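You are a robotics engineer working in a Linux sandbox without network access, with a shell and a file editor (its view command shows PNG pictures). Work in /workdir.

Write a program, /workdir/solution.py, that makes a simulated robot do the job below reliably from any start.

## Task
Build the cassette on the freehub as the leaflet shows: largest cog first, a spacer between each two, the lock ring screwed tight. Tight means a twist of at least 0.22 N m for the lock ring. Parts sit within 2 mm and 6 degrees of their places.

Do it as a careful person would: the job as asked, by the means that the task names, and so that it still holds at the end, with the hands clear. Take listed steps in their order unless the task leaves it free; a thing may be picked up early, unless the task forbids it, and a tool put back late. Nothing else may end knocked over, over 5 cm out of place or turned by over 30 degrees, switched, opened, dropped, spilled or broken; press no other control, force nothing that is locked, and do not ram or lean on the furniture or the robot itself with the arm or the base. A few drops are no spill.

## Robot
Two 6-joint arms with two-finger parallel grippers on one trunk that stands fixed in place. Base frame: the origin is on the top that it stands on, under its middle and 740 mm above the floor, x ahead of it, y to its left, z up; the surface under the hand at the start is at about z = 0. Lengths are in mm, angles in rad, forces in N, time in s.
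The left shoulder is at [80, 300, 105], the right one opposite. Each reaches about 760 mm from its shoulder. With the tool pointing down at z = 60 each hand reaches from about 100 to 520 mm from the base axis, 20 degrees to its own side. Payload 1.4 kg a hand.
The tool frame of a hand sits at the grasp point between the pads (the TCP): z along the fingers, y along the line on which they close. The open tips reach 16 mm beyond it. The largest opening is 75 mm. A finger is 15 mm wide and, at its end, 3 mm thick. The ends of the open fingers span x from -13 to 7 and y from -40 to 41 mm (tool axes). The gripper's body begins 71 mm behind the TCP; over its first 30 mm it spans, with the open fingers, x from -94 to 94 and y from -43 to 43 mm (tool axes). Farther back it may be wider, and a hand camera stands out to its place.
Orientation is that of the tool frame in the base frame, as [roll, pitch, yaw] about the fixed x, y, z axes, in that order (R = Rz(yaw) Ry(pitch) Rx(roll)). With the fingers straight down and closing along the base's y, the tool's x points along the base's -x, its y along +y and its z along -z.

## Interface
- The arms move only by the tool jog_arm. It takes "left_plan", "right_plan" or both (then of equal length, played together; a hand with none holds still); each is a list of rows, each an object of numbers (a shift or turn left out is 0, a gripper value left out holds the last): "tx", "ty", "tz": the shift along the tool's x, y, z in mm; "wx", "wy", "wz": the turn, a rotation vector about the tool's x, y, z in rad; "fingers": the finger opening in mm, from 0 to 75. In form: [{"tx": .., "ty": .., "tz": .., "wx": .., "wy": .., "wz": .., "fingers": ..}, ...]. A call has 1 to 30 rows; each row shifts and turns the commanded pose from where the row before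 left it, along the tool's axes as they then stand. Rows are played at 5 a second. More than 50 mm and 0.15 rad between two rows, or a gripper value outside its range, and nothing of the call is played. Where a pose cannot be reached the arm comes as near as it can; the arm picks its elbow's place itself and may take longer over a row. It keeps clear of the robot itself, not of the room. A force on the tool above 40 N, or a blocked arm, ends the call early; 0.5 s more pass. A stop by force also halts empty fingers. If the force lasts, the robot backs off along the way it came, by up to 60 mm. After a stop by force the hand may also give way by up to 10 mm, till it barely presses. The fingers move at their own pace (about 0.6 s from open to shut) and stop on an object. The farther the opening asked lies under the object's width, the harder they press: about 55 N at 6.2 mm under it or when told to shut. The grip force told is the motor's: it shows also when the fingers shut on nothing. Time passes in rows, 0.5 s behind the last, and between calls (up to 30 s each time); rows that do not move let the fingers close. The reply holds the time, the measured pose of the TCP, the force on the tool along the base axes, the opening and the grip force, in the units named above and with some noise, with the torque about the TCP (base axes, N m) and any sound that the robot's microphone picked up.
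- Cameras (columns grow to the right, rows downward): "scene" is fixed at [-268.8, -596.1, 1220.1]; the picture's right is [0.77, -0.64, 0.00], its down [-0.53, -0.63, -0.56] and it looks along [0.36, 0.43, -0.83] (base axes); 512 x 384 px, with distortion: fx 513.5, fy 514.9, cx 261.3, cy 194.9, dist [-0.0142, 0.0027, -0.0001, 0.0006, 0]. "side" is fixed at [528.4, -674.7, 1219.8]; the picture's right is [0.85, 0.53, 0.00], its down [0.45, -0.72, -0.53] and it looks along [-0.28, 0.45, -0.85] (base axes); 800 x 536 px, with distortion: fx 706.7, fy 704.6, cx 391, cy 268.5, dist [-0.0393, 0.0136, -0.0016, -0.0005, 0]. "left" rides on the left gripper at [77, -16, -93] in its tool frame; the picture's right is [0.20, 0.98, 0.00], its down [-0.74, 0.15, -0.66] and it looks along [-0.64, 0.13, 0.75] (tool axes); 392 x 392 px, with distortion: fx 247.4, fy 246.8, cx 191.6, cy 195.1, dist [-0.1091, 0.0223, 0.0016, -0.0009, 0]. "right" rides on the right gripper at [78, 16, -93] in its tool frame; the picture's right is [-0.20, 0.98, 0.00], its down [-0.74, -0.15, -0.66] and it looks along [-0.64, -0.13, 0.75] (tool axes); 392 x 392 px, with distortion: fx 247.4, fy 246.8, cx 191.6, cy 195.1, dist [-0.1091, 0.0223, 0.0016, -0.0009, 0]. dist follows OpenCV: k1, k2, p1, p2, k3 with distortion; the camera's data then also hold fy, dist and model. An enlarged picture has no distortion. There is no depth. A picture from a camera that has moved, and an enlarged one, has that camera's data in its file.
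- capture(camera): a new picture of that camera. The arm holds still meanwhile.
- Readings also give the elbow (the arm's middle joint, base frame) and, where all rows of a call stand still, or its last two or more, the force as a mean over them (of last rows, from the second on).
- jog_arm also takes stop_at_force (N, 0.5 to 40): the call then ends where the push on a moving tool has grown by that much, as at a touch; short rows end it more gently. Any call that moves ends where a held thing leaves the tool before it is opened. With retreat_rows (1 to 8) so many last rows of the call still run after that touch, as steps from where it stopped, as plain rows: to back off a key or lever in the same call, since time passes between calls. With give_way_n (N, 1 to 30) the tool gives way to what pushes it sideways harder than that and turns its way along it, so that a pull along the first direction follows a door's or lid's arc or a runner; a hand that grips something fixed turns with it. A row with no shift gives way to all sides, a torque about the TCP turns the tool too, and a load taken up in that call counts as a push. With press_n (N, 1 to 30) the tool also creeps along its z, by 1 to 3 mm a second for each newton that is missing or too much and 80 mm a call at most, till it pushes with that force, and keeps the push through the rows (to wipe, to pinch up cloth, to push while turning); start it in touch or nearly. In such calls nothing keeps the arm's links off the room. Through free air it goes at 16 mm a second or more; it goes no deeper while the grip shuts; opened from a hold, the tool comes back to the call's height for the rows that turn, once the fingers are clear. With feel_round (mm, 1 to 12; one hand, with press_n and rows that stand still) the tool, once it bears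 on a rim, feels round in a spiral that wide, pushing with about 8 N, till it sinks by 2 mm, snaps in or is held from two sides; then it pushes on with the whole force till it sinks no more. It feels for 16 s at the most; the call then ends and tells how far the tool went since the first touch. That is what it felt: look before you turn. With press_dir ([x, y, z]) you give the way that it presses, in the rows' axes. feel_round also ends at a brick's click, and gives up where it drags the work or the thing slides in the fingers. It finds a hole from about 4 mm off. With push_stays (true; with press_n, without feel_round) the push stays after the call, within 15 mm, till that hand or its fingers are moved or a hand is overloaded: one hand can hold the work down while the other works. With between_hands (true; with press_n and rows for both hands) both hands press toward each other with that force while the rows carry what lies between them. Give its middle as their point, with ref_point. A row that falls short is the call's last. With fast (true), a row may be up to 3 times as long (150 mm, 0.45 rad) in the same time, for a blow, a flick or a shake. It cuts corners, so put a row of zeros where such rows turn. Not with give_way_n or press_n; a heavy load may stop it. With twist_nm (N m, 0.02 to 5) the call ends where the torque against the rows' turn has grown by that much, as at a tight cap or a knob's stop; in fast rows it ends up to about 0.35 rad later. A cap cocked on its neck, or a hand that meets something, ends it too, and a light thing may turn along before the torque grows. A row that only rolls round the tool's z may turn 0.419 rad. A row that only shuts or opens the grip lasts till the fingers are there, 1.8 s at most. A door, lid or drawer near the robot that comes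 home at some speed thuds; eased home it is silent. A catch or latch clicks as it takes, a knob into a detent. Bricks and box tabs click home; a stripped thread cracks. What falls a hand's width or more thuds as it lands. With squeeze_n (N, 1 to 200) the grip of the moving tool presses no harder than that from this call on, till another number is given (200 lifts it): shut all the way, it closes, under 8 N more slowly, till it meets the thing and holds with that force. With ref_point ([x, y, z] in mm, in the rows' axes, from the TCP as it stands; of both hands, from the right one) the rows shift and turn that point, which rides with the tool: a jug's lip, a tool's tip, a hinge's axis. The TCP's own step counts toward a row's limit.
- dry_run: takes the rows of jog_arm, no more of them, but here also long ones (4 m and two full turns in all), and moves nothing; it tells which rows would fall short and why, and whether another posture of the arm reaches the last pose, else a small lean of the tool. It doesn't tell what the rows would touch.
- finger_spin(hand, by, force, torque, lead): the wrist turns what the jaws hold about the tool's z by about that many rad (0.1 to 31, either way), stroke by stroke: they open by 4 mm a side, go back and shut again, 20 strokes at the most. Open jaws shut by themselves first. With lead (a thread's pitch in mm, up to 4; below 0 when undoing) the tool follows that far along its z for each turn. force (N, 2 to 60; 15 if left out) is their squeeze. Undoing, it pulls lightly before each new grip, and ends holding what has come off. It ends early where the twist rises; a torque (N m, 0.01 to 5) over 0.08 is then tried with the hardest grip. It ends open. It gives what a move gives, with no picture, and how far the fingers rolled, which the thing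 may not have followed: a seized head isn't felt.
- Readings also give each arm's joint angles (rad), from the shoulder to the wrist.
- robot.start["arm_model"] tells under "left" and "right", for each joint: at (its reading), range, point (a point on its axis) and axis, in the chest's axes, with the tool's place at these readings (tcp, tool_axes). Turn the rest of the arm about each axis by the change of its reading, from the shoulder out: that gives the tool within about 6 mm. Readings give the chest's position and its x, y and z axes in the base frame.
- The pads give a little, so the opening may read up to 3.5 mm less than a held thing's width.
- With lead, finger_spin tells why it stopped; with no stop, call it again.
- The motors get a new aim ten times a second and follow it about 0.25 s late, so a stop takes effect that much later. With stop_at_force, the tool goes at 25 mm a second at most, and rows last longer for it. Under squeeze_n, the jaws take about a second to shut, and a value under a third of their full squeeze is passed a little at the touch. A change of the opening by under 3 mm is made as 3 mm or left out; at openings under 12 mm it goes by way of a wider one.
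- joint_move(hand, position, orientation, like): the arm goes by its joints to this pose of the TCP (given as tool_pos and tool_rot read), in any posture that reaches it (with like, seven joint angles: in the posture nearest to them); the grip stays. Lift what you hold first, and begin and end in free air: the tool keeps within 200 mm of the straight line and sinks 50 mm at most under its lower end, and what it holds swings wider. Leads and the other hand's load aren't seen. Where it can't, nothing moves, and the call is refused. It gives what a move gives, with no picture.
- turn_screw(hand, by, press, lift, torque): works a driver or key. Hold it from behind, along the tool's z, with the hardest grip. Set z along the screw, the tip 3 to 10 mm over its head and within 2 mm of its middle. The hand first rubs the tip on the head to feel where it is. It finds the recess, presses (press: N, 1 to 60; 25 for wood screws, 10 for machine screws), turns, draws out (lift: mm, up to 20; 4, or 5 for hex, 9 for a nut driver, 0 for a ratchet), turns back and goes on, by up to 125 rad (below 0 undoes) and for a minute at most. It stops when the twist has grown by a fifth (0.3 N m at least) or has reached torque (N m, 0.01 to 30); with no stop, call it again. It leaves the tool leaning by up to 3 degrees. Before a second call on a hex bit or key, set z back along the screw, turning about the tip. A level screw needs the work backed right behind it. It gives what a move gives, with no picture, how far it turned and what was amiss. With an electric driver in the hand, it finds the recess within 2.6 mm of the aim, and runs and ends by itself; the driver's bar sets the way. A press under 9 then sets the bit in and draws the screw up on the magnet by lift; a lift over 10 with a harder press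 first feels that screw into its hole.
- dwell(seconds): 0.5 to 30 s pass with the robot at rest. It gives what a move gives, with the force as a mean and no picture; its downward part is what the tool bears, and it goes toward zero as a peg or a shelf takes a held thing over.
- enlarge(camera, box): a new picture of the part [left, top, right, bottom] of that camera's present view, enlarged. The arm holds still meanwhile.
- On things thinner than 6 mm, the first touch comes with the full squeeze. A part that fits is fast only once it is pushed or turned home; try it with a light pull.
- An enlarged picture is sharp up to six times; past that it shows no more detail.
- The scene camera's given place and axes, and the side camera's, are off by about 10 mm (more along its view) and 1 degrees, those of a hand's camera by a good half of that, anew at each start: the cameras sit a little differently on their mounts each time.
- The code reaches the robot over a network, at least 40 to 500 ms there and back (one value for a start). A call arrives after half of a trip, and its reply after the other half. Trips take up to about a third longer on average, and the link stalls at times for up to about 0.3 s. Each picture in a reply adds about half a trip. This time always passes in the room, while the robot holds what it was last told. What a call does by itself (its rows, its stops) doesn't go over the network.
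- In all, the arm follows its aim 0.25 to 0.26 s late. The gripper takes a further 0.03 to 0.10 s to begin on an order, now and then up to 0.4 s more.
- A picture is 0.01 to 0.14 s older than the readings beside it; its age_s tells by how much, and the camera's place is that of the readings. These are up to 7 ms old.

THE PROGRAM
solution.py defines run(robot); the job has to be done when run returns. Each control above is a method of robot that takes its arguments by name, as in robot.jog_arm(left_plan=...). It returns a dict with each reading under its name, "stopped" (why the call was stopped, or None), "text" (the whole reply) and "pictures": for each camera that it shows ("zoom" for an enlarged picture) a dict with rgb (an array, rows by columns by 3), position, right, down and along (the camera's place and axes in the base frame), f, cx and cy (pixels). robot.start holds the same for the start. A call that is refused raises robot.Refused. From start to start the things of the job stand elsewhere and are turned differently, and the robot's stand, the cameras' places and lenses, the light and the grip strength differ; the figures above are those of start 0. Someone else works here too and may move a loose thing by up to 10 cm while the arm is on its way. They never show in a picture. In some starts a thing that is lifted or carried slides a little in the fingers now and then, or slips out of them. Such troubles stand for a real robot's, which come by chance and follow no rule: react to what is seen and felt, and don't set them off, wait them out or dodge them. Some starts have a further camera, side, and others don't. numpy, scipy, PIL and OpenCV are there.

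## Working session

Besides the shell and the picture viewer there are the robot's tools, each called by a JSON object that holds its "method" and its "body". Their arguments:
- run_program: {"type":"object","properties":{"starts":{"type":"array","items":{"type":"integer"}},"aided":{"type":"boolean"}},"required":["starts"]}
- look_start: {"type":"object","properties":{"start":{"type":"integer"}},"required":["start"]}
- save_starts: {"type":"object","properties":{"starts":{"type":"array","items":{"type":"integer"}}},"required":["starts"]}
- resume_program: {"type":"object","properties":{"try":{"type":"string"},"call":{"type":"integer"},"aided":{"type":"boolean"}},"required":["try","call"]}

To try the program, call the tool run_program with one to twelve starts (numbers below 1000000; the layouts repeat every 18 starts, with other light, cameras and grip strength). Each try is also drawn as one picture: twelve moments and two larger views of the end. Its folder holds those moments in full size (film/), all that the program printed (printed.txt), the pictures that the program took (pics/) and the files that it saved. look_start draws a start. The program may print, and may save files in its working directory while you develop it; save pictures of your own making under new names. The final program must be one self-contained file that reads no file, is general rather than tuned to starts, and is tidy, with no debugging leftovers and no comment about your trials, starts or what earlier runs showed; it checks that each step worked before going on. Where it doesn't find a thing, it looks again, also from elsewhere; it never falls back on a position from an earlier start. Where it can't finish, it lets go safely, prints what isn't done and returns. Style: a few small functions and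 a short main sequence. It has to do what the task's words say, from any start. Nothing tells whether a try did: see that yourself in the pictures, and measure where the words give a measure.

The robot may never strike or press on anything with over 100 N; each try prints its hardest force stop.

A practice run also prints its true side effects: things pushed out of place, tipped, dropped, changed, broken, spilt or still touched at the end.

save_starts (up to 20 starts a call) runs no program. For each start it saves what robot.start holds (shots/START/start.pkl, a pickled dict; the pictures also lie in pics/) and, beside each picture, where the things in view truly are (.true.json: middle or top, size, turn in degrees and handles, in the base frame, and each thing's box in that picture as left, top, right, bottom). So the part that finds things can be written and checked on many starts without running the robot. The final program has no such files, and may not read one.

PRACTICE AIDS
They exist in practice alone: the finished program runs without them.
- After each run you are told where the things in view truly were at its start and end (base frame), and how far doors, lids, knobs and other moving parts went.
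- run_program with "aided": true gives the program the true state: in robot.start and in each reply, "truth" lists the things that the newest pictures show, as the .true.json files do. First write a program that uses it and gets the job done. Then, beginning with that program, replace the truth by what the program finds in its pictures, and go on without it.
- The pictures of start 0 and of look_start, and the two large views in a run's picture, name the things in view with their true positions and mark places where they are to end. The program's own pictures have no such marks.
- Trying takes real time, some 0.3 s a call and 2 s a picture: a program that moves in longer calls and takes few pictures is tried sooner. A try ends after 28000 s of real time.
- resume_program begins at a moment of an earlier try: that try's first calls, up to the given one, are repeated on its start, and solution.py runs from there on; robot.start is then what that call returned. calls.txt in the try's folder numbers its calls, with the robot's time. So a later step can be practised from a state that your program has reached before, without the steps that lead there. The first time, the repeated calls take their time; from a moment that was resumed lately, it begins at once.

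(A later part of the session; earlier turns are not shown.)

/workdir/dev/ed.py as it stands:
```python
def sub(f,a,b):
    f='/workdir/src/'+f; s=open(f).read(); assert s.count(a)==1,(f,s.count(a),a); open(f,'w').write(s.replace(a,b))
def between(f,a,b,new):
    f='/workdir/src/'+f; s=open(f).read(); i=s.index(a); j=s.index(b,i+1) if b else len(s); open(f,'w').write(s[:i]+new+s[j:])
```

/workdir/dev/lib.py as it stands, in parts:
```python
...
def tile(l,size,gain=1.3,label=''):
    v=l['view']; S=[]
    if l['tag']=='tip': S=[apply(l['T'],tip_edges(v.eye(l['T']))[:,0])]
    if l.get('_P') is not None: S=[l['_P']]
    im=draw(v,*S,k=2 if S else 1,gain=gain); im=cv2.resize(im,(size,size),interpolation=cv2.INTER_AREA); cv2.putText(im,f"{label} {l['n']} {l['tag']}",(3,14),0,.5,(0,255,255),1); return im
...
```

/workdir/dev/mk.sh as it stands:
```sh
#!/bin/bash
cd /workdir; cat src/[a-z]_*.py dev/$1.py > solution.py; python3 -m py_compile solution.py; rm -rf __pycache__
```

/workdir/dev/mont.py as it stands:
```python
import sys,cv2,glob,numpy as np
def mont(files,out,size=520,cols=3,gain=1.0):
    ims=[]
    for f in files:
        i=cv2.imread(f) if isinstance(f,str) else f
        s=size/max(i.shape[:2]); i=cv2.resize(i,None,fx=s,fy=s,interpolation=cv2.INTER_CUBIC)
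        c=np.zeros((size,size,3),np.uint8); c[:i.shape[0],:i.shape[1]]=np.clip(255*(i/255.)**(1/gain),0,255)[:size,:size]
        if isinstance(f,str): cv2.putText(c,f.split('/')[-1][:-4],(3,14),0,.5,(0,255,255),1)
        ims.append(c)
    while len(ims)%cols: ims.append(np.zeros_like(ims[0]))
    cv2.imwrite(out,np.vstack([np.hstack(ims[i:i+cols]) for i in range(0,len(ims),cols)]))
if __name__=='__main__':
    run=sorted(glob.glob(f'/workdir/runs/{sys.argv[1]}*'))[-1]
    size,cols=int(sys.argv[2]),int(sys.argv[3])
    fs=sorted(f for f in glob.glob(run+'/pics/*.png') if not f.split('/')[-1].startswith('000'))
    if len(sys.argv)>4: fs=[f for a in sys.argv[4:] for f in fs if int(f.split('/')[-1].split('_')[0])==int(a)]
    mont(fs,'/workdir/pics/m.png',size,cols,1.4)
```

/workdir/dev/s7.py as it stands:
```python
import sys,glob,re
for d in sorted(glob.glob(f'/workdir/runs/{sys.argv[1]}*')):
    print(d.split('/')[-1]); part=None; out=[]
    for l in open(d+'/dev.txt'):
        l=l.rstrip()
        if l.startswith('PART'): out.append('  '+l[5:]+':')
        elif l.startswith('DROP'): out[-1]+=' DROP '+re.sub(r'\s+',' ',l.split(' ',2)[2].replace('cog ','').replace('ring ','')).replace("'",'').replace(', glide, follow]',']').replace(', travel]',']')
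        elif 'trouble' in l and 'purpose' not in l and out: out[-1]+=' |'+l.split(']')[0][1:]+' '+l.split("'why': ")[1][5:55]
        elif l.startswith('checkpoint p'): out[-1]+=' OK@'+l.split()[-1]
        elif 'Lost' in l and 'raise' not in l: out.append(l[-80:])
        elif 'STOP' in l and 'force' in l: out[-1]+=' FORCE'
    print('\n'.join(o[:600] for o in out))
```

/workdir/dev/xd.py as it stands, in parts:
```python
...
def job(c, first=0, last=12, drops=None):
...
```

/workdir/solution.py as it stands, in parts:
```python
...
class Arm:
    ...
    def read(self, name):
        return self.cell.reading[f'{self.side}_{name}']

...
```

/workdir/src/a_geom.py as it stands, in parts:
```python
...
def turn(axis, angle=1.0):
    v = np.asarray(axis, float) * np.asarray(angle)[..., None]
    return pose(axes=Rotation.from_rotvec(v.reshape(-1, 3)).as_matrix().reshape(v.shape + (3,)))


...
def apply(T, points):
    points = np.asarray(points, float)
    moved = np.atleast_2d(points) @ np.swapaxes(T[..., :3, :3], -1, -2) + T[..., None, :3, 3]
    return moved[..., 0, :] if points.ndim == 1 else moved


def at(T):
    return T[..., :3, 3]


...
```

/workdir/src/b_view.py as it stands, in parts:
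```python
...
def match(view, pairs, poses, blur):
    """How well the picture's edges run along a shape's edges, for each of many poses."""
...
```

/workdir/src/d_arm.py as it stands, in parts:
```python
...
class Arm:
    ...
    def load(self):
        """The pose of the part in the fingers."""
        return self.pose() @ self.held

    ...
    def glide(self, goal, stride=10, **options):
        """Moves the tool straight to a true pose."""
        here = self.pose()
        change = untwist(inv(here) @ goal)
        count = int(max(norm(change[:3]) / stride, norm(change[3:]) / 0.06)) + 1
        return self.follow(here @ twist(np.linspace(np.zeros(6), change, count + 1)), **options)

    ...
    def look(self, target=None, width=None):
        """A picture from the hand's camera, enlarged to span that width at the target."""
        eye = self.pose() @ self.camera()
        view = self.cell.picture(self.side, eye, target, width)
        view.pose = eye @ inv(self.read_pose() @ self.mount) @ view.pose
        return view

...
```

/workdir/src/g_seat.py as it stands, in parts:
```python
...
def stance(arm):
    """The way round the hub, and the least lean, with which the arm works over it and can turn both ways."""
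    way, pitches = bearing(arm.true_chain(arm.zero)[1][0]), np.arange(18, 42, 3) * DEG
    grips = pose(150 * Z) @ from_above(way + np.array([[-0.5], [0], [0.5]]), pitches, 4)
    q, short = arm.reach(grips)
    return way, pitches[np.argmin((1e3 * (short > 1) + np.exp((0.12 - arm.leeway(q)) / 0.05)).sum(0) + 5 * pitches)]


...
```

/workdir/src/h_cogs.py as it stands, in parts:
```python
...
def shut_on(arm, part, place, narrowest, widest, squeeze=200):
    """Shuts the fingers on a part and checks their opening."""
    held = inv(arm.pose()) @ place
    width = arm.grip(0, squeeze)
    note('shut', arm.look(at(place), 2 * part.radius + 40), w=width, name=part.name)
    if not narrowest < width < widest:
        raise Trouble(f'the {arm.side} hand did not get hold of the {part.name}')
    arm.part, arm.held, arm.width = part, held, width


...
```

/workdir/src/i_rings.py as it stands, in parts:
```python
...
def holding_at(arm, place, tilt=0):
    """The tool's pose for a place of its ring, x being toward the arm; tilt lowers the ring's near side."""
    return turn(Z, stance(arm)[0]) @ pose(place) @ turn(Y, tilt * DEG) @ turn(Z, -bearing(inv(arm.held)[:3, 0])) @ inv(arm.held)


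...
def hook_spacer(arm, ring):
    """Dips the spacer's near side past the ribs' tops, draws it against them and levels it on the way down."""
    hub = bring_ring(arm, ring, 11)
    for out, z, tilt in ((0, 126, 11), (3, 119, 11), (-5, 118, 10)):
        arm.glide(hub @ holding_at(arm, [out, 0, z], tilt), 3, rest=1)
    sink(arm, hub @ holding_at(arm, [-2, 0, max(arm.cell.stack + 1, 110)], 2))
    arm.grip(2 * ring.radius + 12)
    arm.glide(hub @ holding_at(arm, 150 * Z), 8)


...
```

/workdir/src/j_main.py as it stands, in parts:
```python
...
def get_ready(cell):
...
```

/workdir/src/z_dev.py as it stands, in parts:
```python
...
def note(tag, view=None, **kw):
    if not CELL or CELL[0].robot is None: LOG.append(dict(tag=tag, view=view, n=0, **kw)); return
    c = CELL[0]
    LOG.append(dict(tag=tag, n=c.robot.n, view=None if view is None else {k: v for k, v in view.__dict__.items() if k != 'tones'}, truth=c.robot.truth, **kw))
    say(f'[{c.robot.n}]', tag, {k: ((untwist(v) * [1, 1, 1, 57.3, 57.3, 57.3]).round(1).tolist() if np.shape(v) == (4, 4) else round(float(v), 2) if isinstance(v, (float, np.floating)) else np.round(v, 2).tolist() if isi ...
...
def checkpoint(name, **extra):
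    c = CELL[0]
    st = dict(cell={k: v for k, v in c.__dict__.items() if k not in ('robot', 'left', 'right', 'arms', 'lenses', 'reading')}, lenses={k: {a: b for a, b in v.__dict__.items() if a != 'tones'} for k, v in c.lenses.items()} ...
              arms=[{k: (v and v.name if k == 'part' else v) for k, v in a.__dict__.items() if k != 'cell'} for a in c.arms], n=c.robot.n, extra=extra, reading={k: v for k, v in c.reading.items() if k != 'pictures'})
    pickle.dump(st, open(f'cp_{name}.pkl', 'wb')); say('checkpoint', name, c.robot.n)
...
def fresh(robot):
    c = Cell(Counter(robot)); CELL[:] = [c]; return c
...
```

{"method": "run_program", "body": {"starts": [100,101,102,103,104,105]}}

```text
start 100: the program ran to its end; ended at 1482 s after 635 calls; force stops 0; side effects: none; picture: runs/034_start100/film.png
truly, at the start (base frame, mm): twenty-eight tooth cog middle [340.0, 343.0, 65.0], turned 90.0 degrees; cog spacer middle [270.0, -150.0, 17.0], turned -90.0 degrees; twenty-four tooth cog middle [340.0, 243.0, 57.0], turned 90.0 degrees; cog spacer middle [268.0, -215.0, 14.0], turned -92.0 degrees; twenty-one tooth cog middle [340.0, 443.0, 50.0], turned 90.0 degrees; cog spacer middle [277.0, -307.0, 15.0], turned -91.0 degrees; eighteen tooth cog middle [339.0, 195.0, 44.0], turned 0.0 degrees; cog spacer middle [360.0, -150.0, 17.0], turned -90.0 degrees; sixteen tooth cog middle [339.0, 295.0, 40.0], turned 0.0 degrees; cog spacer middle [360.0, -225.0, 17.0], turned -90.0 degrees; fourteen tooth cog middle [338.0, 395.0, 36.0], turned 0.0 degrees; lock ring middle [360.0, -300.0, 20.0], turned -90.0 degrees; leaflet middle [585.0, 53.0, 133.0], turned -92.0 degrees; enamel mug middle [630.0, -530.0, 40.0], turned -76.0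 degrees; small enamel tin middle [630.0, 630.0, 36.0], turned -110.0 degrees
truly, at the end (base frame, mm): twenty-eight tooth cog middle [290.0, 49.0, 93.0], turned -169.0 degrees; cog spacer middle [290.0, 50.0, 112.0], turned -126.0 degrees; twenty-four tooth cog middle [289.0, 49.0, 99.0], turned -170.0 degrees; cog spacer middle [289.0, 50.0, 101.0], turned -130.0 degrees; twenty-one tooth cog middle [289.0, 49.0, 104.0], turned -171.0 degrees; cog spacer middle [290.0, 50.0, 118.0], turned 58.0 degrees; eighteen tooth cog middle [289.0, 50.0, 109.0], turned -172.0 degrees; cog spacer middle [290.0, 50.0, 107.0], turned -124.0 degrees; sixteen tooth cog middle [289.0, 50.0, 115.0], turned -172.0 degrees; cog spacer middle [290.0, 50.0, 96.0], turned -124.0 degrees; fourteen tooth cog middle [290.0, 50.0, 121.0], turned -169.0 degrees; lock ring middle [290.0, 50.0, 127.0], turned -167.0 degrees; leaflet middle [585.0, 53.0, 133.0], turned -92.0 degrees; enamel mug middle [630.0, -530.0, 40.0], turned -76.0 degrees
the spacer does not sit on the stack; trying again
The cassette is built and its lock ring is tight.

start 101: the program ran to its end; ended at 1512 s after 738 calls; force stops 0; side effects: none; picture: runs/034_start101/film.png
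truly, at the start (base frame, mm): twenty-eight tooth cog middle [339.0, 292.0, 65.0], turned 77.0 degrees; cog spacer middle [270.0, -200.0, 17.0], turned -90.0 degrees; twenty-four tooth cog middle [340.0, 193.0, 57.0], turned 90.0 degrees; cog spacer middle [273.0, -275.0, 17.0], turned -84.0 degrees; twenty-one tooth cog middle [340.0, 393.0, 50.0], turned 90.0 degrees; cog spacer middle [270.0, -350.0, 17.0], turned -90.0 degrees; eighteen tooth cog middle [339.0, 145.0, 44.0], turned 0.0 degrees; cog spacer middle [360.0, -200.0, 17.0], turned -90.0 degrees; sixteen tooth cog middle [339.0, 245.0, 40.0], turned 0.0 degrees; cog spacer middle [355.0, -275.0, 17.0], turned -89.0 degrees; fourteen tooth cog middle [338.0, 345.0, 36.0], turned 0.0 degrees; lock ring middle [360.0, -350.0, 20.0], turned -90.0 degrees; leaflet middle [540.0, 11.0, 133.0], turned -82.0 degrees; enamel mug middle [630.0, -580.0, 40.0], turned -76.0 degrees; small enamel tin middle [630.0, 580.0, 36.0], turned -110.0 degrees
truly, at the end (base frame, mm): twenty-eight tooth cog middle [290.0, 0.0, 93.0], turned -169.0 degrees; cog spacer middle [290.0, 0.0, 96.0], turned -129.0 degrees; twenty-four tooth cog middle [290.0, -1.0, 99.0], turned -170.0 degrees; cog spacer middle [290.0, 0.0, 118.0], turned -124.0 degrees; twenty-one tooth cog middle [289.0, 0.0, 104.0], turned -172.0 degrees; cog spacer middle [290.0, 0.0, 101.0], turned 51.0 degrees; eighteen tooth cog middle [289.0, 0.0, 110.0], turned -172.0 degrees; cog spacer middle [290.0, 1.0, 107.0], turned -130.0 degrees; sixteen tooth cog middle [289.0, 0.0, 115.0], turned -172.0 degrees; cog spacer middle [290.0, 0.0, 112.0], turned 57.0 degrees; fourteen tooth cog middle [289.0, 0.0, 121.0], turned -172.0 degrees; lock ring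 middle [290.0, 0.0, 127.0], turned 11.0 degrees; leaflet middle [540.0, 11.0, 133.0], turned -82.0 degrees; small enamel tin middle [630.0, 580.0, 36.0], turned -110.0 degrees; enamel mug middle [630.0, -580.0, 40.0], turned -76.0 degrees
the spacer does not sit on the stack; trying again
the lock ring does not go over the hub; trying again
The cassette is built and its lock ring is tight.

start 102: the program ran to its end; ended at 1882 s after 748 calls; force stops 0; side effects: none; picture: runs/034_start102/film.png
truly, at the start (base frame, mm): twenty-eight tooth cog middle [340.0, 343.0, 65.0], turned 90.0 degrees; cog spacer middle [270.0, -150.0, 17.0], turned -90.0 degrees; twenty-four tooth cog middle [340.0, 243.0, 57.0], turned 90.0 degrees; cog spacer middle [269.0, -216.0, 15.0], turned -88.0 degrees; twenty-one tooth cog middle [340.0, 443.0, 50.0], turned 90.0 degrees; cog spacer middle [269.0, -288.0, 14.0], turned -87.0 degrees; eighteen tooth cog middle [339.0, 195.0, 44.0], turned 0.0 degrees; cog spacer middle [360.0, -150.0, 17.0], turned -90.0 degrees; sixteen tooth cog middle [339.0, 295.0, 40.0], turned 0.0 degrees; cog spacer middle [362.0, -224.0, 17.0], turned -87.0 degrees; fourteen tooth cog middle [338.0, 395.0, 36.0], turned 0.0 degrees; lock ring middle [367.0, -291.0, 18.0], turned -90.0 degrees; leaflet middle [527.0, 64.0, 133.0], turned -96.0 degrees; enamel mug middle [630.0, -530.0, 40.0], turned -76.0 degrees; small enamel tin middle [630.0, 630.0, 36.0], turned -110.0 degrees
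truly, at the end (base frame, mm): twenty-eight tooth cog middle [289.0, 50.0, 93.0], turned -169.0 degrees; cog spacer middle [290.0, 50.0, 112.0], turned -125.0 degrees; twenty-four tooth cog middle [290.0, 49.0, 99.0], turned -169.0 degrees; cog spacer middle [290.0, 50.0, 96.0], turned 61.0 degrees; twenty-one tooth cog middle [289.0, 49.0, 104.0], turned -170.0 degrees; cog spacer middle [290.0, 51.0, 118.0], turned 61.0 degrees; eighteen tooth cog middle [289.0, 50.0, 109.0], turned -170.0 degrees; cog spacer middle [290.0, 50.0, 101.0], turned -124.0 degrees; sixteen tooth cog middle [290.0, 50.0, 115.0], turned -173.0 degrees; cog spacer middle [290.0, 50.0, 107.0], turned -123.0 degrees; fourteen tooth cog middle [290.0, 50.0, 121.0], turned 151.0 degrees; lock ring middle [290.0, 50.0, 127.0], turned 178.0 degrees; leaflet middle [527.0, 64.0, 133.0], turned -96.0 degrees; enamel mug middle [630.0, -530.0, 40.0], turned -76.0 degrees
the right arm: stopped in row 17 (right hand): the held thing left the tool; the commanded pose is now the measured one; trying again
the lock ring does not go over the hub; trying again
The cassette is built and its lock ring is tight.

start 103: the program ran to its end; ended at 1685 s after 779 calls; force stops 0; side effects: none; picture: runs/034_start103/film.png
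truly, at the start (base frame, mm): twenty-eight tooth cog middle [290.0, 343.0, 65.0], turned 90.0 degrees; cog spacer middle [220.0, -150.0, 17.0], turned -90.0 degrees; twenty-four tooth cog middle [290.0, 243.0, 57.0], turned 90.0 degrees; cog spacer middle [220.0, -225.0, 17.0], turned -90.0 degrees; twenty-one tooth cog middle [290.0, 443.0, 50.0], turned 90.0 degrees; cog spacer middle [217.0, -298.0, 17.0], turned -84.0 degrees; eighteen tooth cog middle [289.0, 195.0, 44.0], turned 0.0 degrees; cog spacer middle [304.0, -142.0, 15.0], turned -92.0 degrees; sixteen tooth cog middle [289.0, 295.0, 40.0], turned 0.0 degrees; cog spacer middle [312.0, -215.0, 14.0], turned -84.0 degrees; fourteen tooth cog middle [288.0, 395.0, 36.0], turned 0.0 degrees; lock ring middle [310.0, -300.0, 20.0], turned -90.0 degrees; enamel mug middle [580.0, -530.0, 40.0], turned -76.0 degrees; leaflet middle [541.0, -11.0, 133.0], turned -91.0 degrees; small enamel tin middle [580.0, 630.0, 36.0], turned -110.0 degrees
truly, at the end (base frame, mm): twenty-eight tooth cog middle [240.0, 50.0, 93.0], turned -170.0 degrees; cog spacer middle [240.0, 50.0, 96.0], turned -117.0 degrees; twenty-four tooth cog middle [239.0, 49.0, 99.0], turned -170.0 degrees; cog spacer middle [240.0, 50.0, 112.0], turned -118.0 degrees; twenty-one tooth cog middle [239.0, 50.0, 104.0], turned -170.0 degrees; cog spacer middle [240.0, 50.0, 118.0], turned -112.0 degrees; eighteen tooth cog middle [240.0, 50.0, 109.0], turned -172.0 degrees; cog spacer middle [240.0, 50.0, 107.0], turned -118.0 degrees; sixteen tooth cog middle [240.0, 50.0, 115.0], turned -172.0 degrees; cog spacer middle [240.0, 50.0, 101.0], turned -91.0 degrees; fourteen tooth cog middle [240.0, 50.0, 121.0], turned -170.0 degrees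; lock ring middle [240.0, 50.0, 127.0], turned 18.0 degrees; leaflet middle [541.0, -11.0, 133.0], turned -91.0 degrees; enamel mug middle [580.0, -530.0, 40.0], turned -76.0 degrees
the right arm: stopped in row 25 (right hand): the held thing left the tool; the commanded pose is now the measured one; trying again
the left arm: stopped in row 25 (left hand): the held thing left the tool; the commanded pose is now the measured one; trying again
the spacer does not sit on the stack; trying again
The cassette is built and its lock ring is tight.

start 104: the program ran to its end; ended at 1455 s after 733 calls; force stops 0; side effects: none; picture: runs/034_start104/film.png
truly, at the start (base frame, mm): twenty-eight tooth cog middle [340.0, 443.0, 65.0], turned 90.0 degrees; cog spacer middle [270.0, -50.0, 17.0], turned -90.0 degrees; twenty-four tooth cog middle [340.0, 343.0, 57.0], turned 90.0 degrees; cog spacer middle [269.0, -136.0, 14.0], turned -82.0 degrees; twenty-one tooth cog middle [340.0, 543.0, 50.0], turned 90.0 degrees; cog spacer middle [270.0, -200.0, 17.0], turned -90.0 degrees; eighteen tooth cog middle [339.0, 295.0, 44.0], turned 0.0 degrees; cog spacer middle [360.0, -50.0, 17.0], turned -90.0 degrees; sixteen tooth cog middle [339.0, 395.0, 40.0], turned 0.0 degrees; cog spacer middle [360.0, -125.0, 17.0], turned -90.0 degrees; fourteen tooth cog middle [338.0, 495.0, 36.0], turned 0.0 degrees; lock ring middle [360.0, -200.0, 20.0], turned -90.0 degrees; enamel mug middle [630.0, -430.0, 40.0], turned -76.0 degrees; leaflet middle [552.0, 28.0, 133.0], turned -90.0 degrees
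truly, at the end (base frame, mm): twenty-eight tooth cog middle [289.0, 150.0, 93.0], turned -170.0 degrees; cog spacer middle [290.0, 150.0, 107.0], turned -115.0 degrees; twenty-four tooth cog middle [289.0, 149.0, 99.0], turned -169.0 degrees; cog spacer middle [290.0, 150.0, 112.0], turned -107.0 degrees; twenty-one tooth cog middle [290.0, 150.0, 104.0], turned -168.0 degrees; cog spacer middle [290.0, 150.0, 118.0], turned -105.0 degrees; eighteen tooth cog middle [289.0, 150.0, 110.0], turned -170.0 degrees; cog spacer middle [290.0, 150.0, 101.0], turned -58.0 degrees; sixteen tooth cog middle [290.0, 150.0, 115.0], turned -170.0 degrees; cog spacer middle [290.0, 150.0, 96.0], turned -116.0 degrees; fourteen tooth cog middle [290.0, 150.0, 121.0], turned -169.0 degrees; lock ring middle [290.0, 150.0, 127.0], turned -137.0 degrees; enamel mug middle [630.0, -430.0, 40.0], turned -76.0 degrees; leaflet middle [552.0, 28.0, 133.0], turned -90.0 degrees
the spacer does not sit on the stack; trying again
The cassette is built and its lock ring is tight.

start 105: the program ran to its end; ended at 1377 s after 635 calls; force stops 0; side effects: none; picture: runs/034_start105/film.png
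truly, at the start (base frame, mm): twenty-eight tooth cog middle [340.0, 293.0, 65.0], turned 90.0 degrees; cog spacer middle [273.0, -210.0, 14.0], turned -94.0 degrees; twenty-four tooth cog middle [340.0, 193.0, 57.0], turned 90.0 degrees; cog spacer middle [270.0, -275.0, 17.0], turned -90.0 degrees; twenty-one tooth cog middle [340.0, 393.0, 50.0], turned 90.0 degrees; cog spacer middle [270.0, -350.0, 17.0], turned -90.0 degrees; eighteen tooth cog middle [339.0, 145.0, 44.0], turned 0.0 degrees; cog spacer middle [360.0, -201.0, 17.0], turned -87.0 degrees; sixteen tooth cog middle [339.0, 245.0, 40.0], turned 0.0 degrees; cog spacer middle [357.0, -275.0, 17.0], turned -89.0 degrees; fourteen tooth cog middle [338.0, 345.0, 36.0], turned 0.0 degrees; lock ring middle [366.0, -341.0, 18.0], turned -92.0 degrees; leaflet middle [557.0, 37.0, 133.0], turned -85.0 degrees; enamel mug middle [630.0, -580.0, 40.0], turned -76.0 degrees; small enamel tin middle [630.0, 580.0, 36.0], turned -110.0 degrees
truly, at the end (base frame, mm): twenty-eight tooth cog middle [290.0, 0.0, 93.0], turned -169.0 degrees; cog spacer middle [291.0, 0.0, 112.0], turned -132.0 degrees; twenty-four tooth cog middle [289.0, -1.0, 99.0], turned -170.0 degrees; cog spacer middle [290.0, 0.0, 101.0], turned -126.0 degrees; twenty-one tooth cog middle [289.0, -1.0, 104.0], turned -170.0 degrees; cog spacer middle [290.0, 1.0, 118.0], turned 54.0 degrees; eighteen tooth cog middle [291.0, 0.0, 109.0], turned -171.0 degrees; cog spacer middle [290.0, 0.0, 96.0], turned -122.0 degrees; sixteen tooth cog middle [290.0, -1.0, 115.0], turned -171.0 degrees; cog spacer middle [290.0, 0.0, 107.0], turned -125.0 degrees; fourteen tooth cog middle [289.0, 0.0, 121.0], turned -172.0 degrees; lock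 ring middle [290.0, 0.0, 127.0], turned 177.0 degrees; leaflet middle [557.0, 37.0, 133.0], turned -85.0 degrees; enamel mug middle [630.0, -580.0, 40.0], turned -76.0 degrees; small enamel tin middle [630.0, 580.0, 36.0], turned -110.0 degrees
The cassette is built and its lock ring is tight.
```

```bash
cd /workdir; cp solution.py dev/final_v1.py; cp -r src dev/old4
ls runs/034_start101/pics | head -5; ls runs/034_start101/pics | wc -l
cat > dev/t32.py <<'E'
exec(open('/workdir/dev/lib.py').read())
# pictures around the moments at which the right camera scanned the hub (retry)
for s in (100,101,103,104,102):
    d=f'/workdir/runs/034_start{s}'; fs=sorted(glob.glob(d+'/pics/*.json'))
    print(s,len(fs),open(fs[-1]).read()[:400] if s==100 else '')
E
python3 dev/t32.py; tail -3 runs/034_start101/calls.txt
```

```text
000_left.json
000_left.png
000_right.json
000_right.png
000_scene.json
242
100 114 {"position": [304.5, -66.3, 222.8], "right": [-0.9958, -0.0361, 0.0839], "down": [0.0612, 0.4189, 0.9059], "along": [-0.0679, 0.9073, -0.415], "f": 670.6, "cx": 208.8, "cy": 471.2, "age_s": 0.104}
101 121 
103 146 
104 120 
102 121 
736 1505.5 s jog_arm
737 1505.7 s enlarge
738 1512.3 s jog_arm
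```

```bash
cd /workdir; python3 - <<'E'
exec(open('dev/ed.py').read())
sub('h_cogs.py',"note('shut', arm.look(at(place), 2 * part.radius + 40), w=width","note('shut', w=width")
sub('i_rings.py',"""    for out, z, tilt in ((0, 126, 11), (3, 119, 11), (-5, 118, 10)):
        arm.glide(hub @ holding_at(arm, [out, 0, z], tilt), 3, rest=1)
""","""    for out, z, tilt in ((0, 126, 11), (3, 119, 11), (-5, 118, 10)):
        arm.glide(hub @ holding_at(arm, [out, 0, z], tilt), 3, rest=1)
        note('hook', place=apply(turn(Z, -stance(arm)[0]) @ inv(hub), at(arm.load())), F=apply(turn(Z, -stance(arm)[0]), arm.read('contact_force')))
""")
E
cat dev/xd.py > dev/xg.py; cat >> dev/xg.py <<'E'
def experiment(robot):
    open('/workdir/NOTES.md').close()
    c=fresh(robot); get_ready(c); checkpoint('ready')
    job(c)
E
dev/mk.sh xg
```

```text
(no output)
```

{"method": "run_program", "body": {"starts": [100,101,102,104], "aided": true}}

```text
start 100: the program ran to its end; ended at 1556 s after 687 calls; force stops 0; side effects: none; picture: runs/035_start100/film.png
truly, at the start (base frame, mm): twenty-eight tooth cog middle [340.0, 343.0, 65.0], turned 90.0 degrees; cog spacer middle [270.0, -150.0, 17.0], turned -90.0 degrees; twenty-four tooth cog middle [340.0, 243.0, 57.0], turned 90.0 degrees; cog spacer middle [268.0, -215.0, 14.0], turned -92.0 degrees; twenty-one tooth cog middle [340.0, 443.0, 50.0], turned 90.0 degrees; cog spacer middle [277.0, -307.0, 15.0], turned -91.0 degrees; eighteen tooth cog middle [339.0, 195.0, 44.0], turned 0.0 degrees; cog spacer middle [360.0, -150.0, 17.0], turned -90.0 degrees; sixteen tooth cog middle [339.0, 295.0, 40.0], turned 0.0 degrees; cog spacer middle [360.0, -225.0, 17.0], turned -90.0 degrees; fourteen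 tooth cog middle [338.0, 395.0, 36.0], turned 0.0 degrees; lock ring middle [360.0, -300.0, 20.0], turned -90.0 degrees; leaflet middle [585.0, 53.0, 133.0], turned -92.0 degrees; enamel mug middle [630.0, -530.0, 40.0], turned -76.0 degrees; small enamel tin middle [630.0, 630.0, 36.0], turned -110.0 degrees
truly, at the end (base frame, mm): twenty-eight tooth cog middle [290.0, 50.0, 93.0], turned -171.0 degrees; cog spacer middle [290.0, 51.0, 112.0], turned -126.0 degrees; twenty-four tooth cog middle [289.0, 49.0, 99.0], turned -171.0 degrees; cog spacer middle [290.0, 51.0, 96.0], turned -131.0 degrees; twenty-one tooth cog middle [289.0, 49.0, 104.0], turned -172.0 degrees; cog spacer middle [290.0, 50.0, 118.0], turned 54.0 degrees; eighteen tooth cog middle [290.0, 50.0, 109.0], turned -173.0 degrees; cog spacer middle [290.0, 50.0, 101.0], turned -125.0 degrees; sixteen tooth cog middle [289.0, 50.0, 115.0], turned -173.0 degrees; cog spacer middle [290.0, 50.0, 107.0], turned -125.0 degrees; fourteen tooth cog middle [290.0, 50.0, 121.0], turned -168.0 degrees; lock ring middle [290.0, 50.0, 127.0], turned 139.0 degrees; leaflet middle [585.0, 53.0, 133.0], turned -92.0 degrees; enamel mug middle [630.0, -530.0, 40.0], turned -76.0 degrees
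the left arm: stopped in row 4 (left hand): the held thing left the tool; the commanded pose is now the measured one; trying again
DONE 687 1555.6

start 101: the program ran to its end; ended at 1878 s after 806 calls; force stops 0; side effects: none; picture: runs/035_start101/film.png
truly, at the start (base frame, mm): twenty-eight tooth cog middle [339.0, 292.0, 65.0], turned 77.0 degrees; cog spacer middle [270.0, -200.0, 17.0], turned -90.0 degrees; twenty-four tooth cog middle [340.0, 193.0, 57.0], turned 90.0 degrees; cog spacer middle [273.0, -275.0, 17.0], turned -84.0 degrees; twenty-one tooth cog middle [340.0, 393.0, 50.0], turned 90.0 degrees; cog spacer middle [270.0, -350.0, 17.0], turned -90.0 degrees; eighteen tooth cog middle [339.0, 145.0, 44.0], turned 0.0 degrees; cog spacer middle [360.0, -200.0, 17.0], turned -90.0 degrees; sixteen tooth cog middle [339.0, 245.0, 40.0], turned 0.0 degrees; cog spacer middle [355.0, -275.0, 17.0], turned -89.0 degrees; fourteen tooth cog middle [338.0, 345.0, 36.0], turned 0.0 degrees; lock ring middle [360.0, -350.0, 20.0], turned -90.0 degrees; leaflet middle [540.0, 11.0, 133.0], turned -82.0 degrees; enamel mug middle [630.0, -580.0, 40.0], turned -76.0 degrees; small enamel tin middle [630.0, 580.0, 36.0], turned -110.0 degrees
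truly, at the end (base frame, mm): twenty-eight tooth cog middle [290.0, 0.0, 93.0], turned -172.0 degrees; cog spacer middle [290.0, 0.0, 101.0], turned -129.0 degrees; twenty-four tooth cog middle [290.0, -1.0, 99.0], turned -171.0 degrees; cog spacer middle [291.0, 0.0, 107.0], turned -126.0 degrees; twenty-one tooth cog middle [290.0, 0.0, 104.0], turned -171.0 degrees; cog spacer middle [290.0, 0.0, 118.0], turned 49.0 degrees; eighteen tooth cog middle [290.0, -1.0, 110.0], turned 149.0 degrees; cog spacer middle [291.0, 0.0, 96.0], turned -130.0 degrees; sixteen tooth cog middle [289.0, 0.0, 115.0], turned -172.0 degrees; cog spacer middle [290.0, 1.0, 112.0], turned 52.0 degrees; fourteen tooth cog middle [290.0, -1.0, 121.0], turned -172.0 degrees; lock ring middle [290.0, 0.0, 127.0], turned 12.0 degrees; leaflet middle [540.0, 11.0, 133.0], turned -82.0 degrees; small enamel tin middle [630.0, 580.0, 36.0], turned -110.0 degrees; enamel mug middle [630.0, -580.0, 40.0], turned -76.0 degrees
the right arm: stopped in row 8 (right hand): the held thing left the tool; the commanded pose is now the measured one; trying again
the right camera does not see the 18T cog; trying again
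the right camera does not see the 18T cog; trying again
the right camera does not see the 18T cog; trying again
the right camera does not see the 18T cog; trying again
the right camera does not see the 18T cog; trying again
the right camera does not see the 18T cog; trying again
the right camera does not see the 18T cog; trying again
DONE 806 1878.1

start 102: the program ran to its end; ended at 1714 s after 694 calls; force stops 0; side effects: none; picture: runs/035_start102/film.png
truly, at the start (base frame, mm): twenty-eight tooth cog middle [340.0, 343.0, 65.0], turned 90.0 degrees; cog spacer middle [270.0, -150.0, 17.0], turned -90.0 degrees; twenty-four tooth cog middle [340.0, 243.0, 57.0], turned 90.0 degrees; cog spacer middle [269.0, -216.0, 15.0], turned -88.0 degrees; twenty-one tooth cog middle [340.0, 443.0, 50.0], turned 90.0 degrees; cog spacer middle [269.0, -288.0, 14.0], turned -87.0 degrees; eighteen tooth cog middle [339.0, 195.0, 44.0], turned 0.0 degrees; cog spacer middle [360.0, -150.0, 17.0], turned -90.0 degrees; sixteen tooth cog middle [339.0, 295.0, 40.0], turned 0.0 degrees; cog spacer middle [362.0, -224.0, 17.0], turned -87.0 degrees; fourteen tooth cog middle [338.0, 395.0, 36.0], turned 0.0 degrees; lock ring middle [367.0, -291.0, 18.0], turned -90.0 degrees; leaflet middle [527.0, 64.0, 133.0], turned -96.0 degrees; enamel mug middle [630.0, -530.0, 40.0], turned -76.0 degrees; small enamel tin middle [630.0, 630.0, 36.0], turned -110.0 degrees
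truly, at the end (base frame, mm): twenty-eight tooth cog middle [289.0, 50.0, 93.0], turned -170.0 degrees; cog spacer middle [290.0, 50.0, 118.0], turned -124.0 degrees; twenty-four tooth cog middle [289.0, 49.0, 99.0], turned -170.0 degrees; cog spacer middle [290.0, 51.0, 96.0], turned 72.0 degrees; twenty-one tooth cog middle [289.0, 50.0, 104.0], turned -170.0 degrees; cog spacer middle [290.0, 50.0, 107.0], turned -123.0 degrees; eighteen tooth cog middle [290.0, 50.0, 109.0], turned -172.0 degrees; cog spacer middle [290.0, 50.0, 101.0], turned -123.0 degrees; sixteen tooth cog middle [290.0, 50.0, 115.0], turned -173.0 degrees; cog spacer middle [290.0, 50.0, 112.0], turned -122.0 degrees; fourteen tooth cog middle [290.0, 50.0, 121.0], turned -169.0 degrees; lock ring middle [290.0, 50.0, 127.0], turned 178.0 degrees; leaflet middle [527.0, 64.0, 133.0], turned -96.0 degrees; enamel mug middle [630.0, -530.0, 40.0], turned -76.0 degrees
DONE 694 1713.8

start 104: the program ran to its end; ended at 1362 s after 649 calls; force stops 0; side effects: none; picture: runs/035_start104/film.png
truly, at the start (base frame, mm): twenty-eight tooth cog middle [340.0, 443.0, 65.0], turned 90.0 degrees; cog spacer middle [270.0, -50.0, 17.0], turned -90.0 degrees; twenty-four tooth cog middle [340.0, 343.0, 57.0], turned 90.0 degrees; cog spacer middle [269.0, -136.0, 14.0], turned -82.0 degrees; twenty-one tooth cog middle [340.0, 543.0, 50.0], turned 90.0 degrees; cog spacer middle [270.0, -200.0, 17.0], turned -90.0 degrees; eighteen tooth cog middle [339.0, 295.0, 44.0], turned 0.0 degrees; cog spacer middle [360.0, -50.0, 17.0], turned -90.0 degrees; sixteen tooth cog middle [339.0, 395.0, 40.0], turned 0.0 degrees; cog spacer middle [360.0, -125.0, 17.0],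 turned -90.0 degrees; fourteen tooth cog middle [338.0, 495.0, 36.0], turned 0.0 degrees; lock ring middle [360.0, -200.0, 20.0], turned -90.0 degrees; enamel mug middle [630.0, -430.0, 40.0], turned -76.0 degrees; leaflet middle [552.0, 28.0, 133.0], turned -90.0 degrees
truly, at the end (base frame, mm): twenty-eight tooth cog middle [289.0, 150.0, 93.0], turned -170.0 degrees; cog spacer middle [290.0, 150.0, 107.0], turned -115.0 degrees; twenty-four tooth cog middle [290.0, 149.0, 99.0], turned -169.0 degrees; cog spacer middle [290.0, 150.0, 112.0], turned -106.0 degrees; twenty-one tooth cog middle [290.0, 150.0, 104.0], turned -169.0 degrees; cog spacer middle [290.0, 151.0, 118.0], turned -132.0 degrees; eighteen tooth cog middle [289.0, 150.0, 110.0], turned -169.0 degrees; cog spacer middle [290.0, 150.0, 96.0], turned -117.0 degrees; sixteen tooth cog middle [290.0, 150.0, 115.0], turned -169.0 degrees; cog spacer middle [290.0, 150.0, 101.0], turned -116.0 degrees; fourteen tooth cog middle [290.0, 150.0, 121.0], turned -168.0 degrees; lock ring middle [290.0, 150.0, 127.0], turned -141.0 degrees; enamel mug middle [630.0, -430.0, 40.0], turned -76.0 degrees; leaflet middle [552.0, 28.0, 133.0], turned -90.0 degrees
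DONE 649 1361.9
```

```bash
cd /workdir; python3 dev/s7.py 035_start101; awk '/PART 6/{f=1} /PART 7/{f=0} f' runs/035_start101/dev.txt | cut -c1-125 | sed -n 8,34p; python3 -c "
import sys; sys.path.insert(0,'dev')
exec(open('dev/lib.py').read())
L=load('035_start101'); t=[l['n'] for l in L if l['tag']=='trouble']
L=[l for l in L if l['view'] and l['n']>t[0]][:10]
mont([tile(l,300) for l in L],'/workdir/pics/m.png',300,5)
"
```

```text
035_start101
  0 28T cog: OK@108
  1 spacer: OK@139
  2 24T cog: OK@185
  3 spacer: OK@210
  4 21T cog: OK@258
  5 spacer: OK@287
  6 18T cog: |317 right arm: stopped in row 8 (right hand): the held |328 right camera does not see the 18T cog'} |344 right camera does not see the 18T cog'} |360 right camera does not see the 18T cog'} |376 right camera does not see the 18T cog'} |392 right camera does not see the 18T cog'} |408 right camera does not see the 18T cog'} |424 right camera does not see the 18T cog'} OK@496
  7 spacer: OK@534
  8 16T cog: OK@576
  9 spacer: OK@608
  10 14T cog: OK@655
  11 lock ring: OK@805
[305] choice {'cost': 0.02}
[310] shut {'w': 1.4, 'name': '18T cog'}
[315] tip {'T': [0.8, 0.4, 69.3, 0.0, 0.0, -0.0], 'share': 0.68}
[316] SOUND ['heard: thud']
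[316] STOP jog_arm stopped in row 8 (right hand): the held thing left the tool; the commanded pose is now the
[317] trouble {'why': 'the right arm: stopped in row 8 (right hand): the held thing left the tool; the commanded pose is now 
[323] cog {'teeth': 18, 'T': [-58.9, 36.3, 7.9, 0.5, -5.4, -6.1], 'share': 0.78}
[323] choice {'side': 'right', 'cost': 4.93, 'pitch': 0.0}
[327] cog {'teeth': 18, 'T': [-57.5, 36.7, 4.8, 5.9, -3.3, -125.8], 'share': 0.37}
[328] cog {'teeth': 18, 'T': [-57.4, 36.8, 5.4, 0.7, -6.6, -5.9], 'share': 0.37}
[328] trouble {'why': 'the right camera does not see the 18T cog'}
[335] cog {'teeth': 18, 'T': [-8.4, -5.9, 120.0, 20.3, 12.9, -136.3], 'share': 0.17}
[336] tip {'T': [-1.2, 1.3, 70.0, 0.0, -0.0, 0.0], 'share': 0.72}
[336] seated {'name': '18T cog', 'dz': -1.51, 'share': 0.13}
[339] cog {'teeth': 18, 'T': [-59.8, 37.1, 7.4, 0.7, -5.5, -6.3], 'share': 0.84}
[339] choice {'side': 'right', 'cost': 3.2, 'pitch': 0.0}
[343] cog {'teeth': 18, 'T': [-57.4, 36.3, 6.2, -6.6, -3.3, 114.0], 'share': 0.41}
[344] cog {'teeth': 18, 'T': [-57.4, 36.2, 6.4, 6.8, -4.3, -125.8], 'share': 0.41}
[344] trouble {'why': 'the right camera does not see the 18T cog'}
[351] cog {'teeth': 18, 'T': [3.5, -0.1, 112.4, -7.6, -3.4, -4.8], 'share': 0.18}
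[352] tip {'T': [-1.2, 1.1, 69.1, -0.0, -0.0, -0.0], 'share': 0.75}
[352] seated {'name': '18T cog', 'dz': -0.79, 'share': 0.1}
[355] cog {'teeth': 18, 'T': [-59.4, 35.6, 7.4, 5.7, -3.2, -126.1], 'share': 0.89}
[355] choice {'side': 'right', 'cost': 4.09, 'pitch': 0.0}
[359] cog {'teeth': 18, 'T': [-57.4, 36.0, 5.6, -6.1, -3.0, 114.0], 'share': 0.39}
[360] cog {'teeth': 18, 'T': [-57.5, 36.4, 4.8, -5.5, -3.3, 114.0], 'share': 0.4}
[360] trouble {'why': 'the right camera does not see the 18T cog'}
```

View /workdir/pics/m.png

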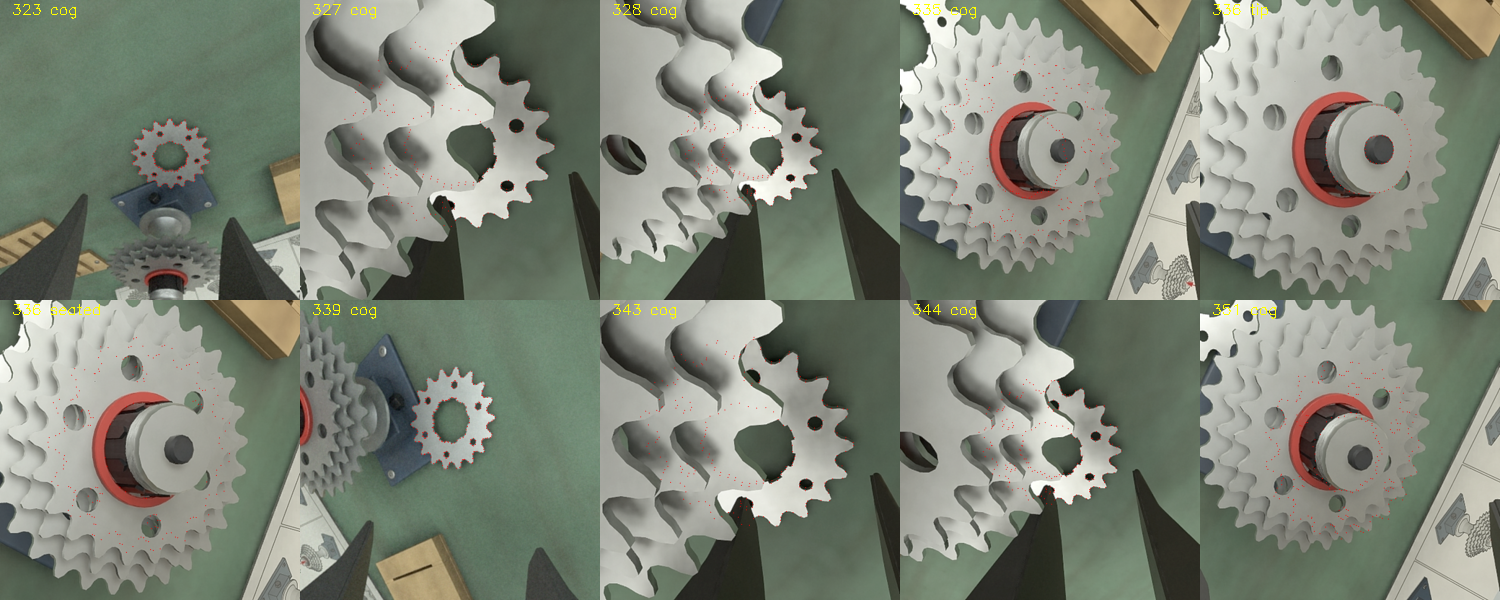

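```bash
cd /workdir; cat > dev/t33.py <<'E'
exec(open('/workdir/dev/lib.py').read())
import re,ast
rows={}
for f in sorted(glob.glob('/workdir/runs/02[67]*/dev.txt')+glob.glob('/workdir/runs/03[1-9]*/dev.txt')):
    for l in open(f):
        m=re.match(r'\[(\d+)\] sink (\{.*\})',l)
        if m:
            d=ast.literal_eval(m[2]); rows.setdefault(d['name'][-4:],[]).append((d['place'][2],d['F'][2],f.split('/')[-2]))
for k,v in rows.items():
    v=sorted(v); print(k,len(v),[(a,b) for a,b,c in v[-26:]] if k=='ring' else [(a,b) for a,b,c in v[-8:]])
for f in sorted(glob.glob('/workdir/runs/035*/dev.txt')):
    h=[ast.literal_eval(l.split('hook ')[1]) for l in open(f) if '] hook ' in l]
    print(f.split('/')[-2]); 
    for i in range(0,len(h),3): print('   ',' | '.join(f"{np.round(x['place'],1)} F{np.round(x['F'],0)}" for x in h[i:i+3]))
E
python3 dev/t33.py
```

```text
 cog 105 [(129.64, 1.4), (129.74, 1.5), (129.93, 2.1), (130.14, 1.9), (130.34, 1.9), (130.4, 1.4), (130.48, 3.1), (130.52, 1.2)]
acer 81 [(121.0, -0.9), (121.09, 5.7), (121.3, 2.2), (121.45, 1.9), (121.52, 1.2), (122.21, 1.7), (123.66, 7.6), (126.4, 9.3)]
ring 17 [(129.31, 3.4), (130.34, 5.4), (130.41, 4.0), (130.69, 3.9), (131.04, 0.8), (131.12, -0.5), (131.22, 4.4), (131.35, 5.0), (131.6, 5.9), (131.72, 2.2), (131.99, 2.2), (132.04, 3.8), (132.11, 2.6), (133.71, 0.7), (134.13, 0.7), (134.19, 0.3), (134.46, 0.5)]
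035_start100
    [  0.2   1.  130.6] F[-1.  1.  2.] | [ -0.2   0.6 117.8] F[-2. -0.  1.] | [ -0.7   0.2 120.2] F[ 2. -0. -0.]
    [ -1.2  -0.5 126.8] F[-2. -0.  1.] | [ -0.5   0.5 120.8] F[-3.  0. -0.] | [ -0.5  -0.7 120.4] F[ 2. -0. -1.]
    [ -0.4   0.2 127.5] F[-1.  1.  2.] | [  0.4   0.6 121.1] F[-2.  1.  1.] | [ -0.8  -0.  119.5] F[ 3. -1. -1.]
    [  0.1  -0.4 128. ] F[-2.  1.  1.] | [ -0.2  -0.2 120.3] F[-3.  1.  1.] | [ -0.5   0.3 120.9] F[ 2. -0. -2.]
    [  0.3   0.1 125.4] F[-2.  0.  2.] | [  0.2   0.4 120.7] F[-2. -0.  1.] | [ -0.9   0.1 120.2] F[ 1.  0. -0.]
035_start101
    [  1.2  -0.6 126.9] F[-2.  0.  1.] | [ -2.5   0.7 122.6] F[-1.  0.  1.] | [ -2.6   1.2 118.8] F[ 2. -0. -1.]
    [  1.2  -0.6 127.2] F[-2.  0.  2.] | [ -0.    0.1 121.9] F[-2.  0.  1.] | [ -1.6   0.2 116.7] F[ 3.  0. -2.]
    [  0.2   1.2 127. ] F[-1.  0.  0.] | [ -0.7   0.6 118.1] F[-1.  0.  2.] | [ -1.3   1.  116.3] F[ 2.  0. -2.]
    [  0.    0.5 126.9] F[-3. -1.  2.] | [ -0.8   0.5 120.4] F[-2.  1.  2.] | [ -0.7   1.  120.2] F[ 1. -1. -0.]
    [  0.1  -0.8 128. ] F[-1.  1.  0.] | [ -0.    1.4 121.4] F[-2. -0.  1.] | [ -1.2   0.9 119.2] F[ 3. -1. -1.]
035_start102
    [ -3.   -0.  134.9] F[-1. -0.  2.] | [ -0.6   0.5 115.1] F[-1.  1.  0.] | [ -0.5   0.  116.1] F[ 2.  1. -2.]
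    [ -0.5  -0.2 124.8] F[-2. -1.  0.] | [ -0.3   0.7 120.6] F[-3. -0.  2.] | [ -1.2   0.4 116.6] F[ 2. -0. -2.]
    [ -0.7  -1.2 130.2] F[-2.  1.  1.] | [ -0.1   0.9 120.5] F[-3. -0.  1.] | [ -0.5   0.2 119.8] F[ 3.  0. -2.]
    [ -0.7   1.3 124.3] F[-2. -1.  1.] | [ -1.    0.8 119.2] F[-2.  1.  2.] | [ -0.9   0.2 119.2] F[ 2.  0. -1.]
    [ -0.1  -0.1 128. ] F[-1. -0.  2.] | [ -0.4   0.3 121.2] F[-2. -1.  2.] | [ -0.9   0.1 120.8] F[ 3.  0. -0.]
035_start104
    [ -0.6  -0.3 125.8] F[-3.  0.  1.] | [ -0.5   0.4 124. ] F[-4. -0.  1.] | [ -0.7   0.6 123.5] F[ 2. -0.  0.]
    [  0.5  -0.5 132. ] F[-1.  0.  1.] | [ -1.    0.5 118.2] F[-0.  0. -0.] | [ -1.    0.3 120.1] F[ 3. -0. -1.]
    [ -0.4  -0.1 128.7] F[-2.  0.  0.] | [ -0.2   0.8 120.4] F[-3.  1.  0.] | [ -0.7   1.  120.6] F[ 3. -1. -2.]
    [ -1.   -0.3 129.9] F[-2.  0.  1.] | [ -0.2   0.  122.6] F[-3. -0.  2.] | [ -1.1   0.7 121. ] F[ 3.  1. -1.]
    [ -0.2  -1.1 130.9] F[-1.  0.  1.] | [  0.6   0.3 122.5] F[-1. -0.  3.] | [  0.5  -0.  122. ] F[5. 0. 0.]
```

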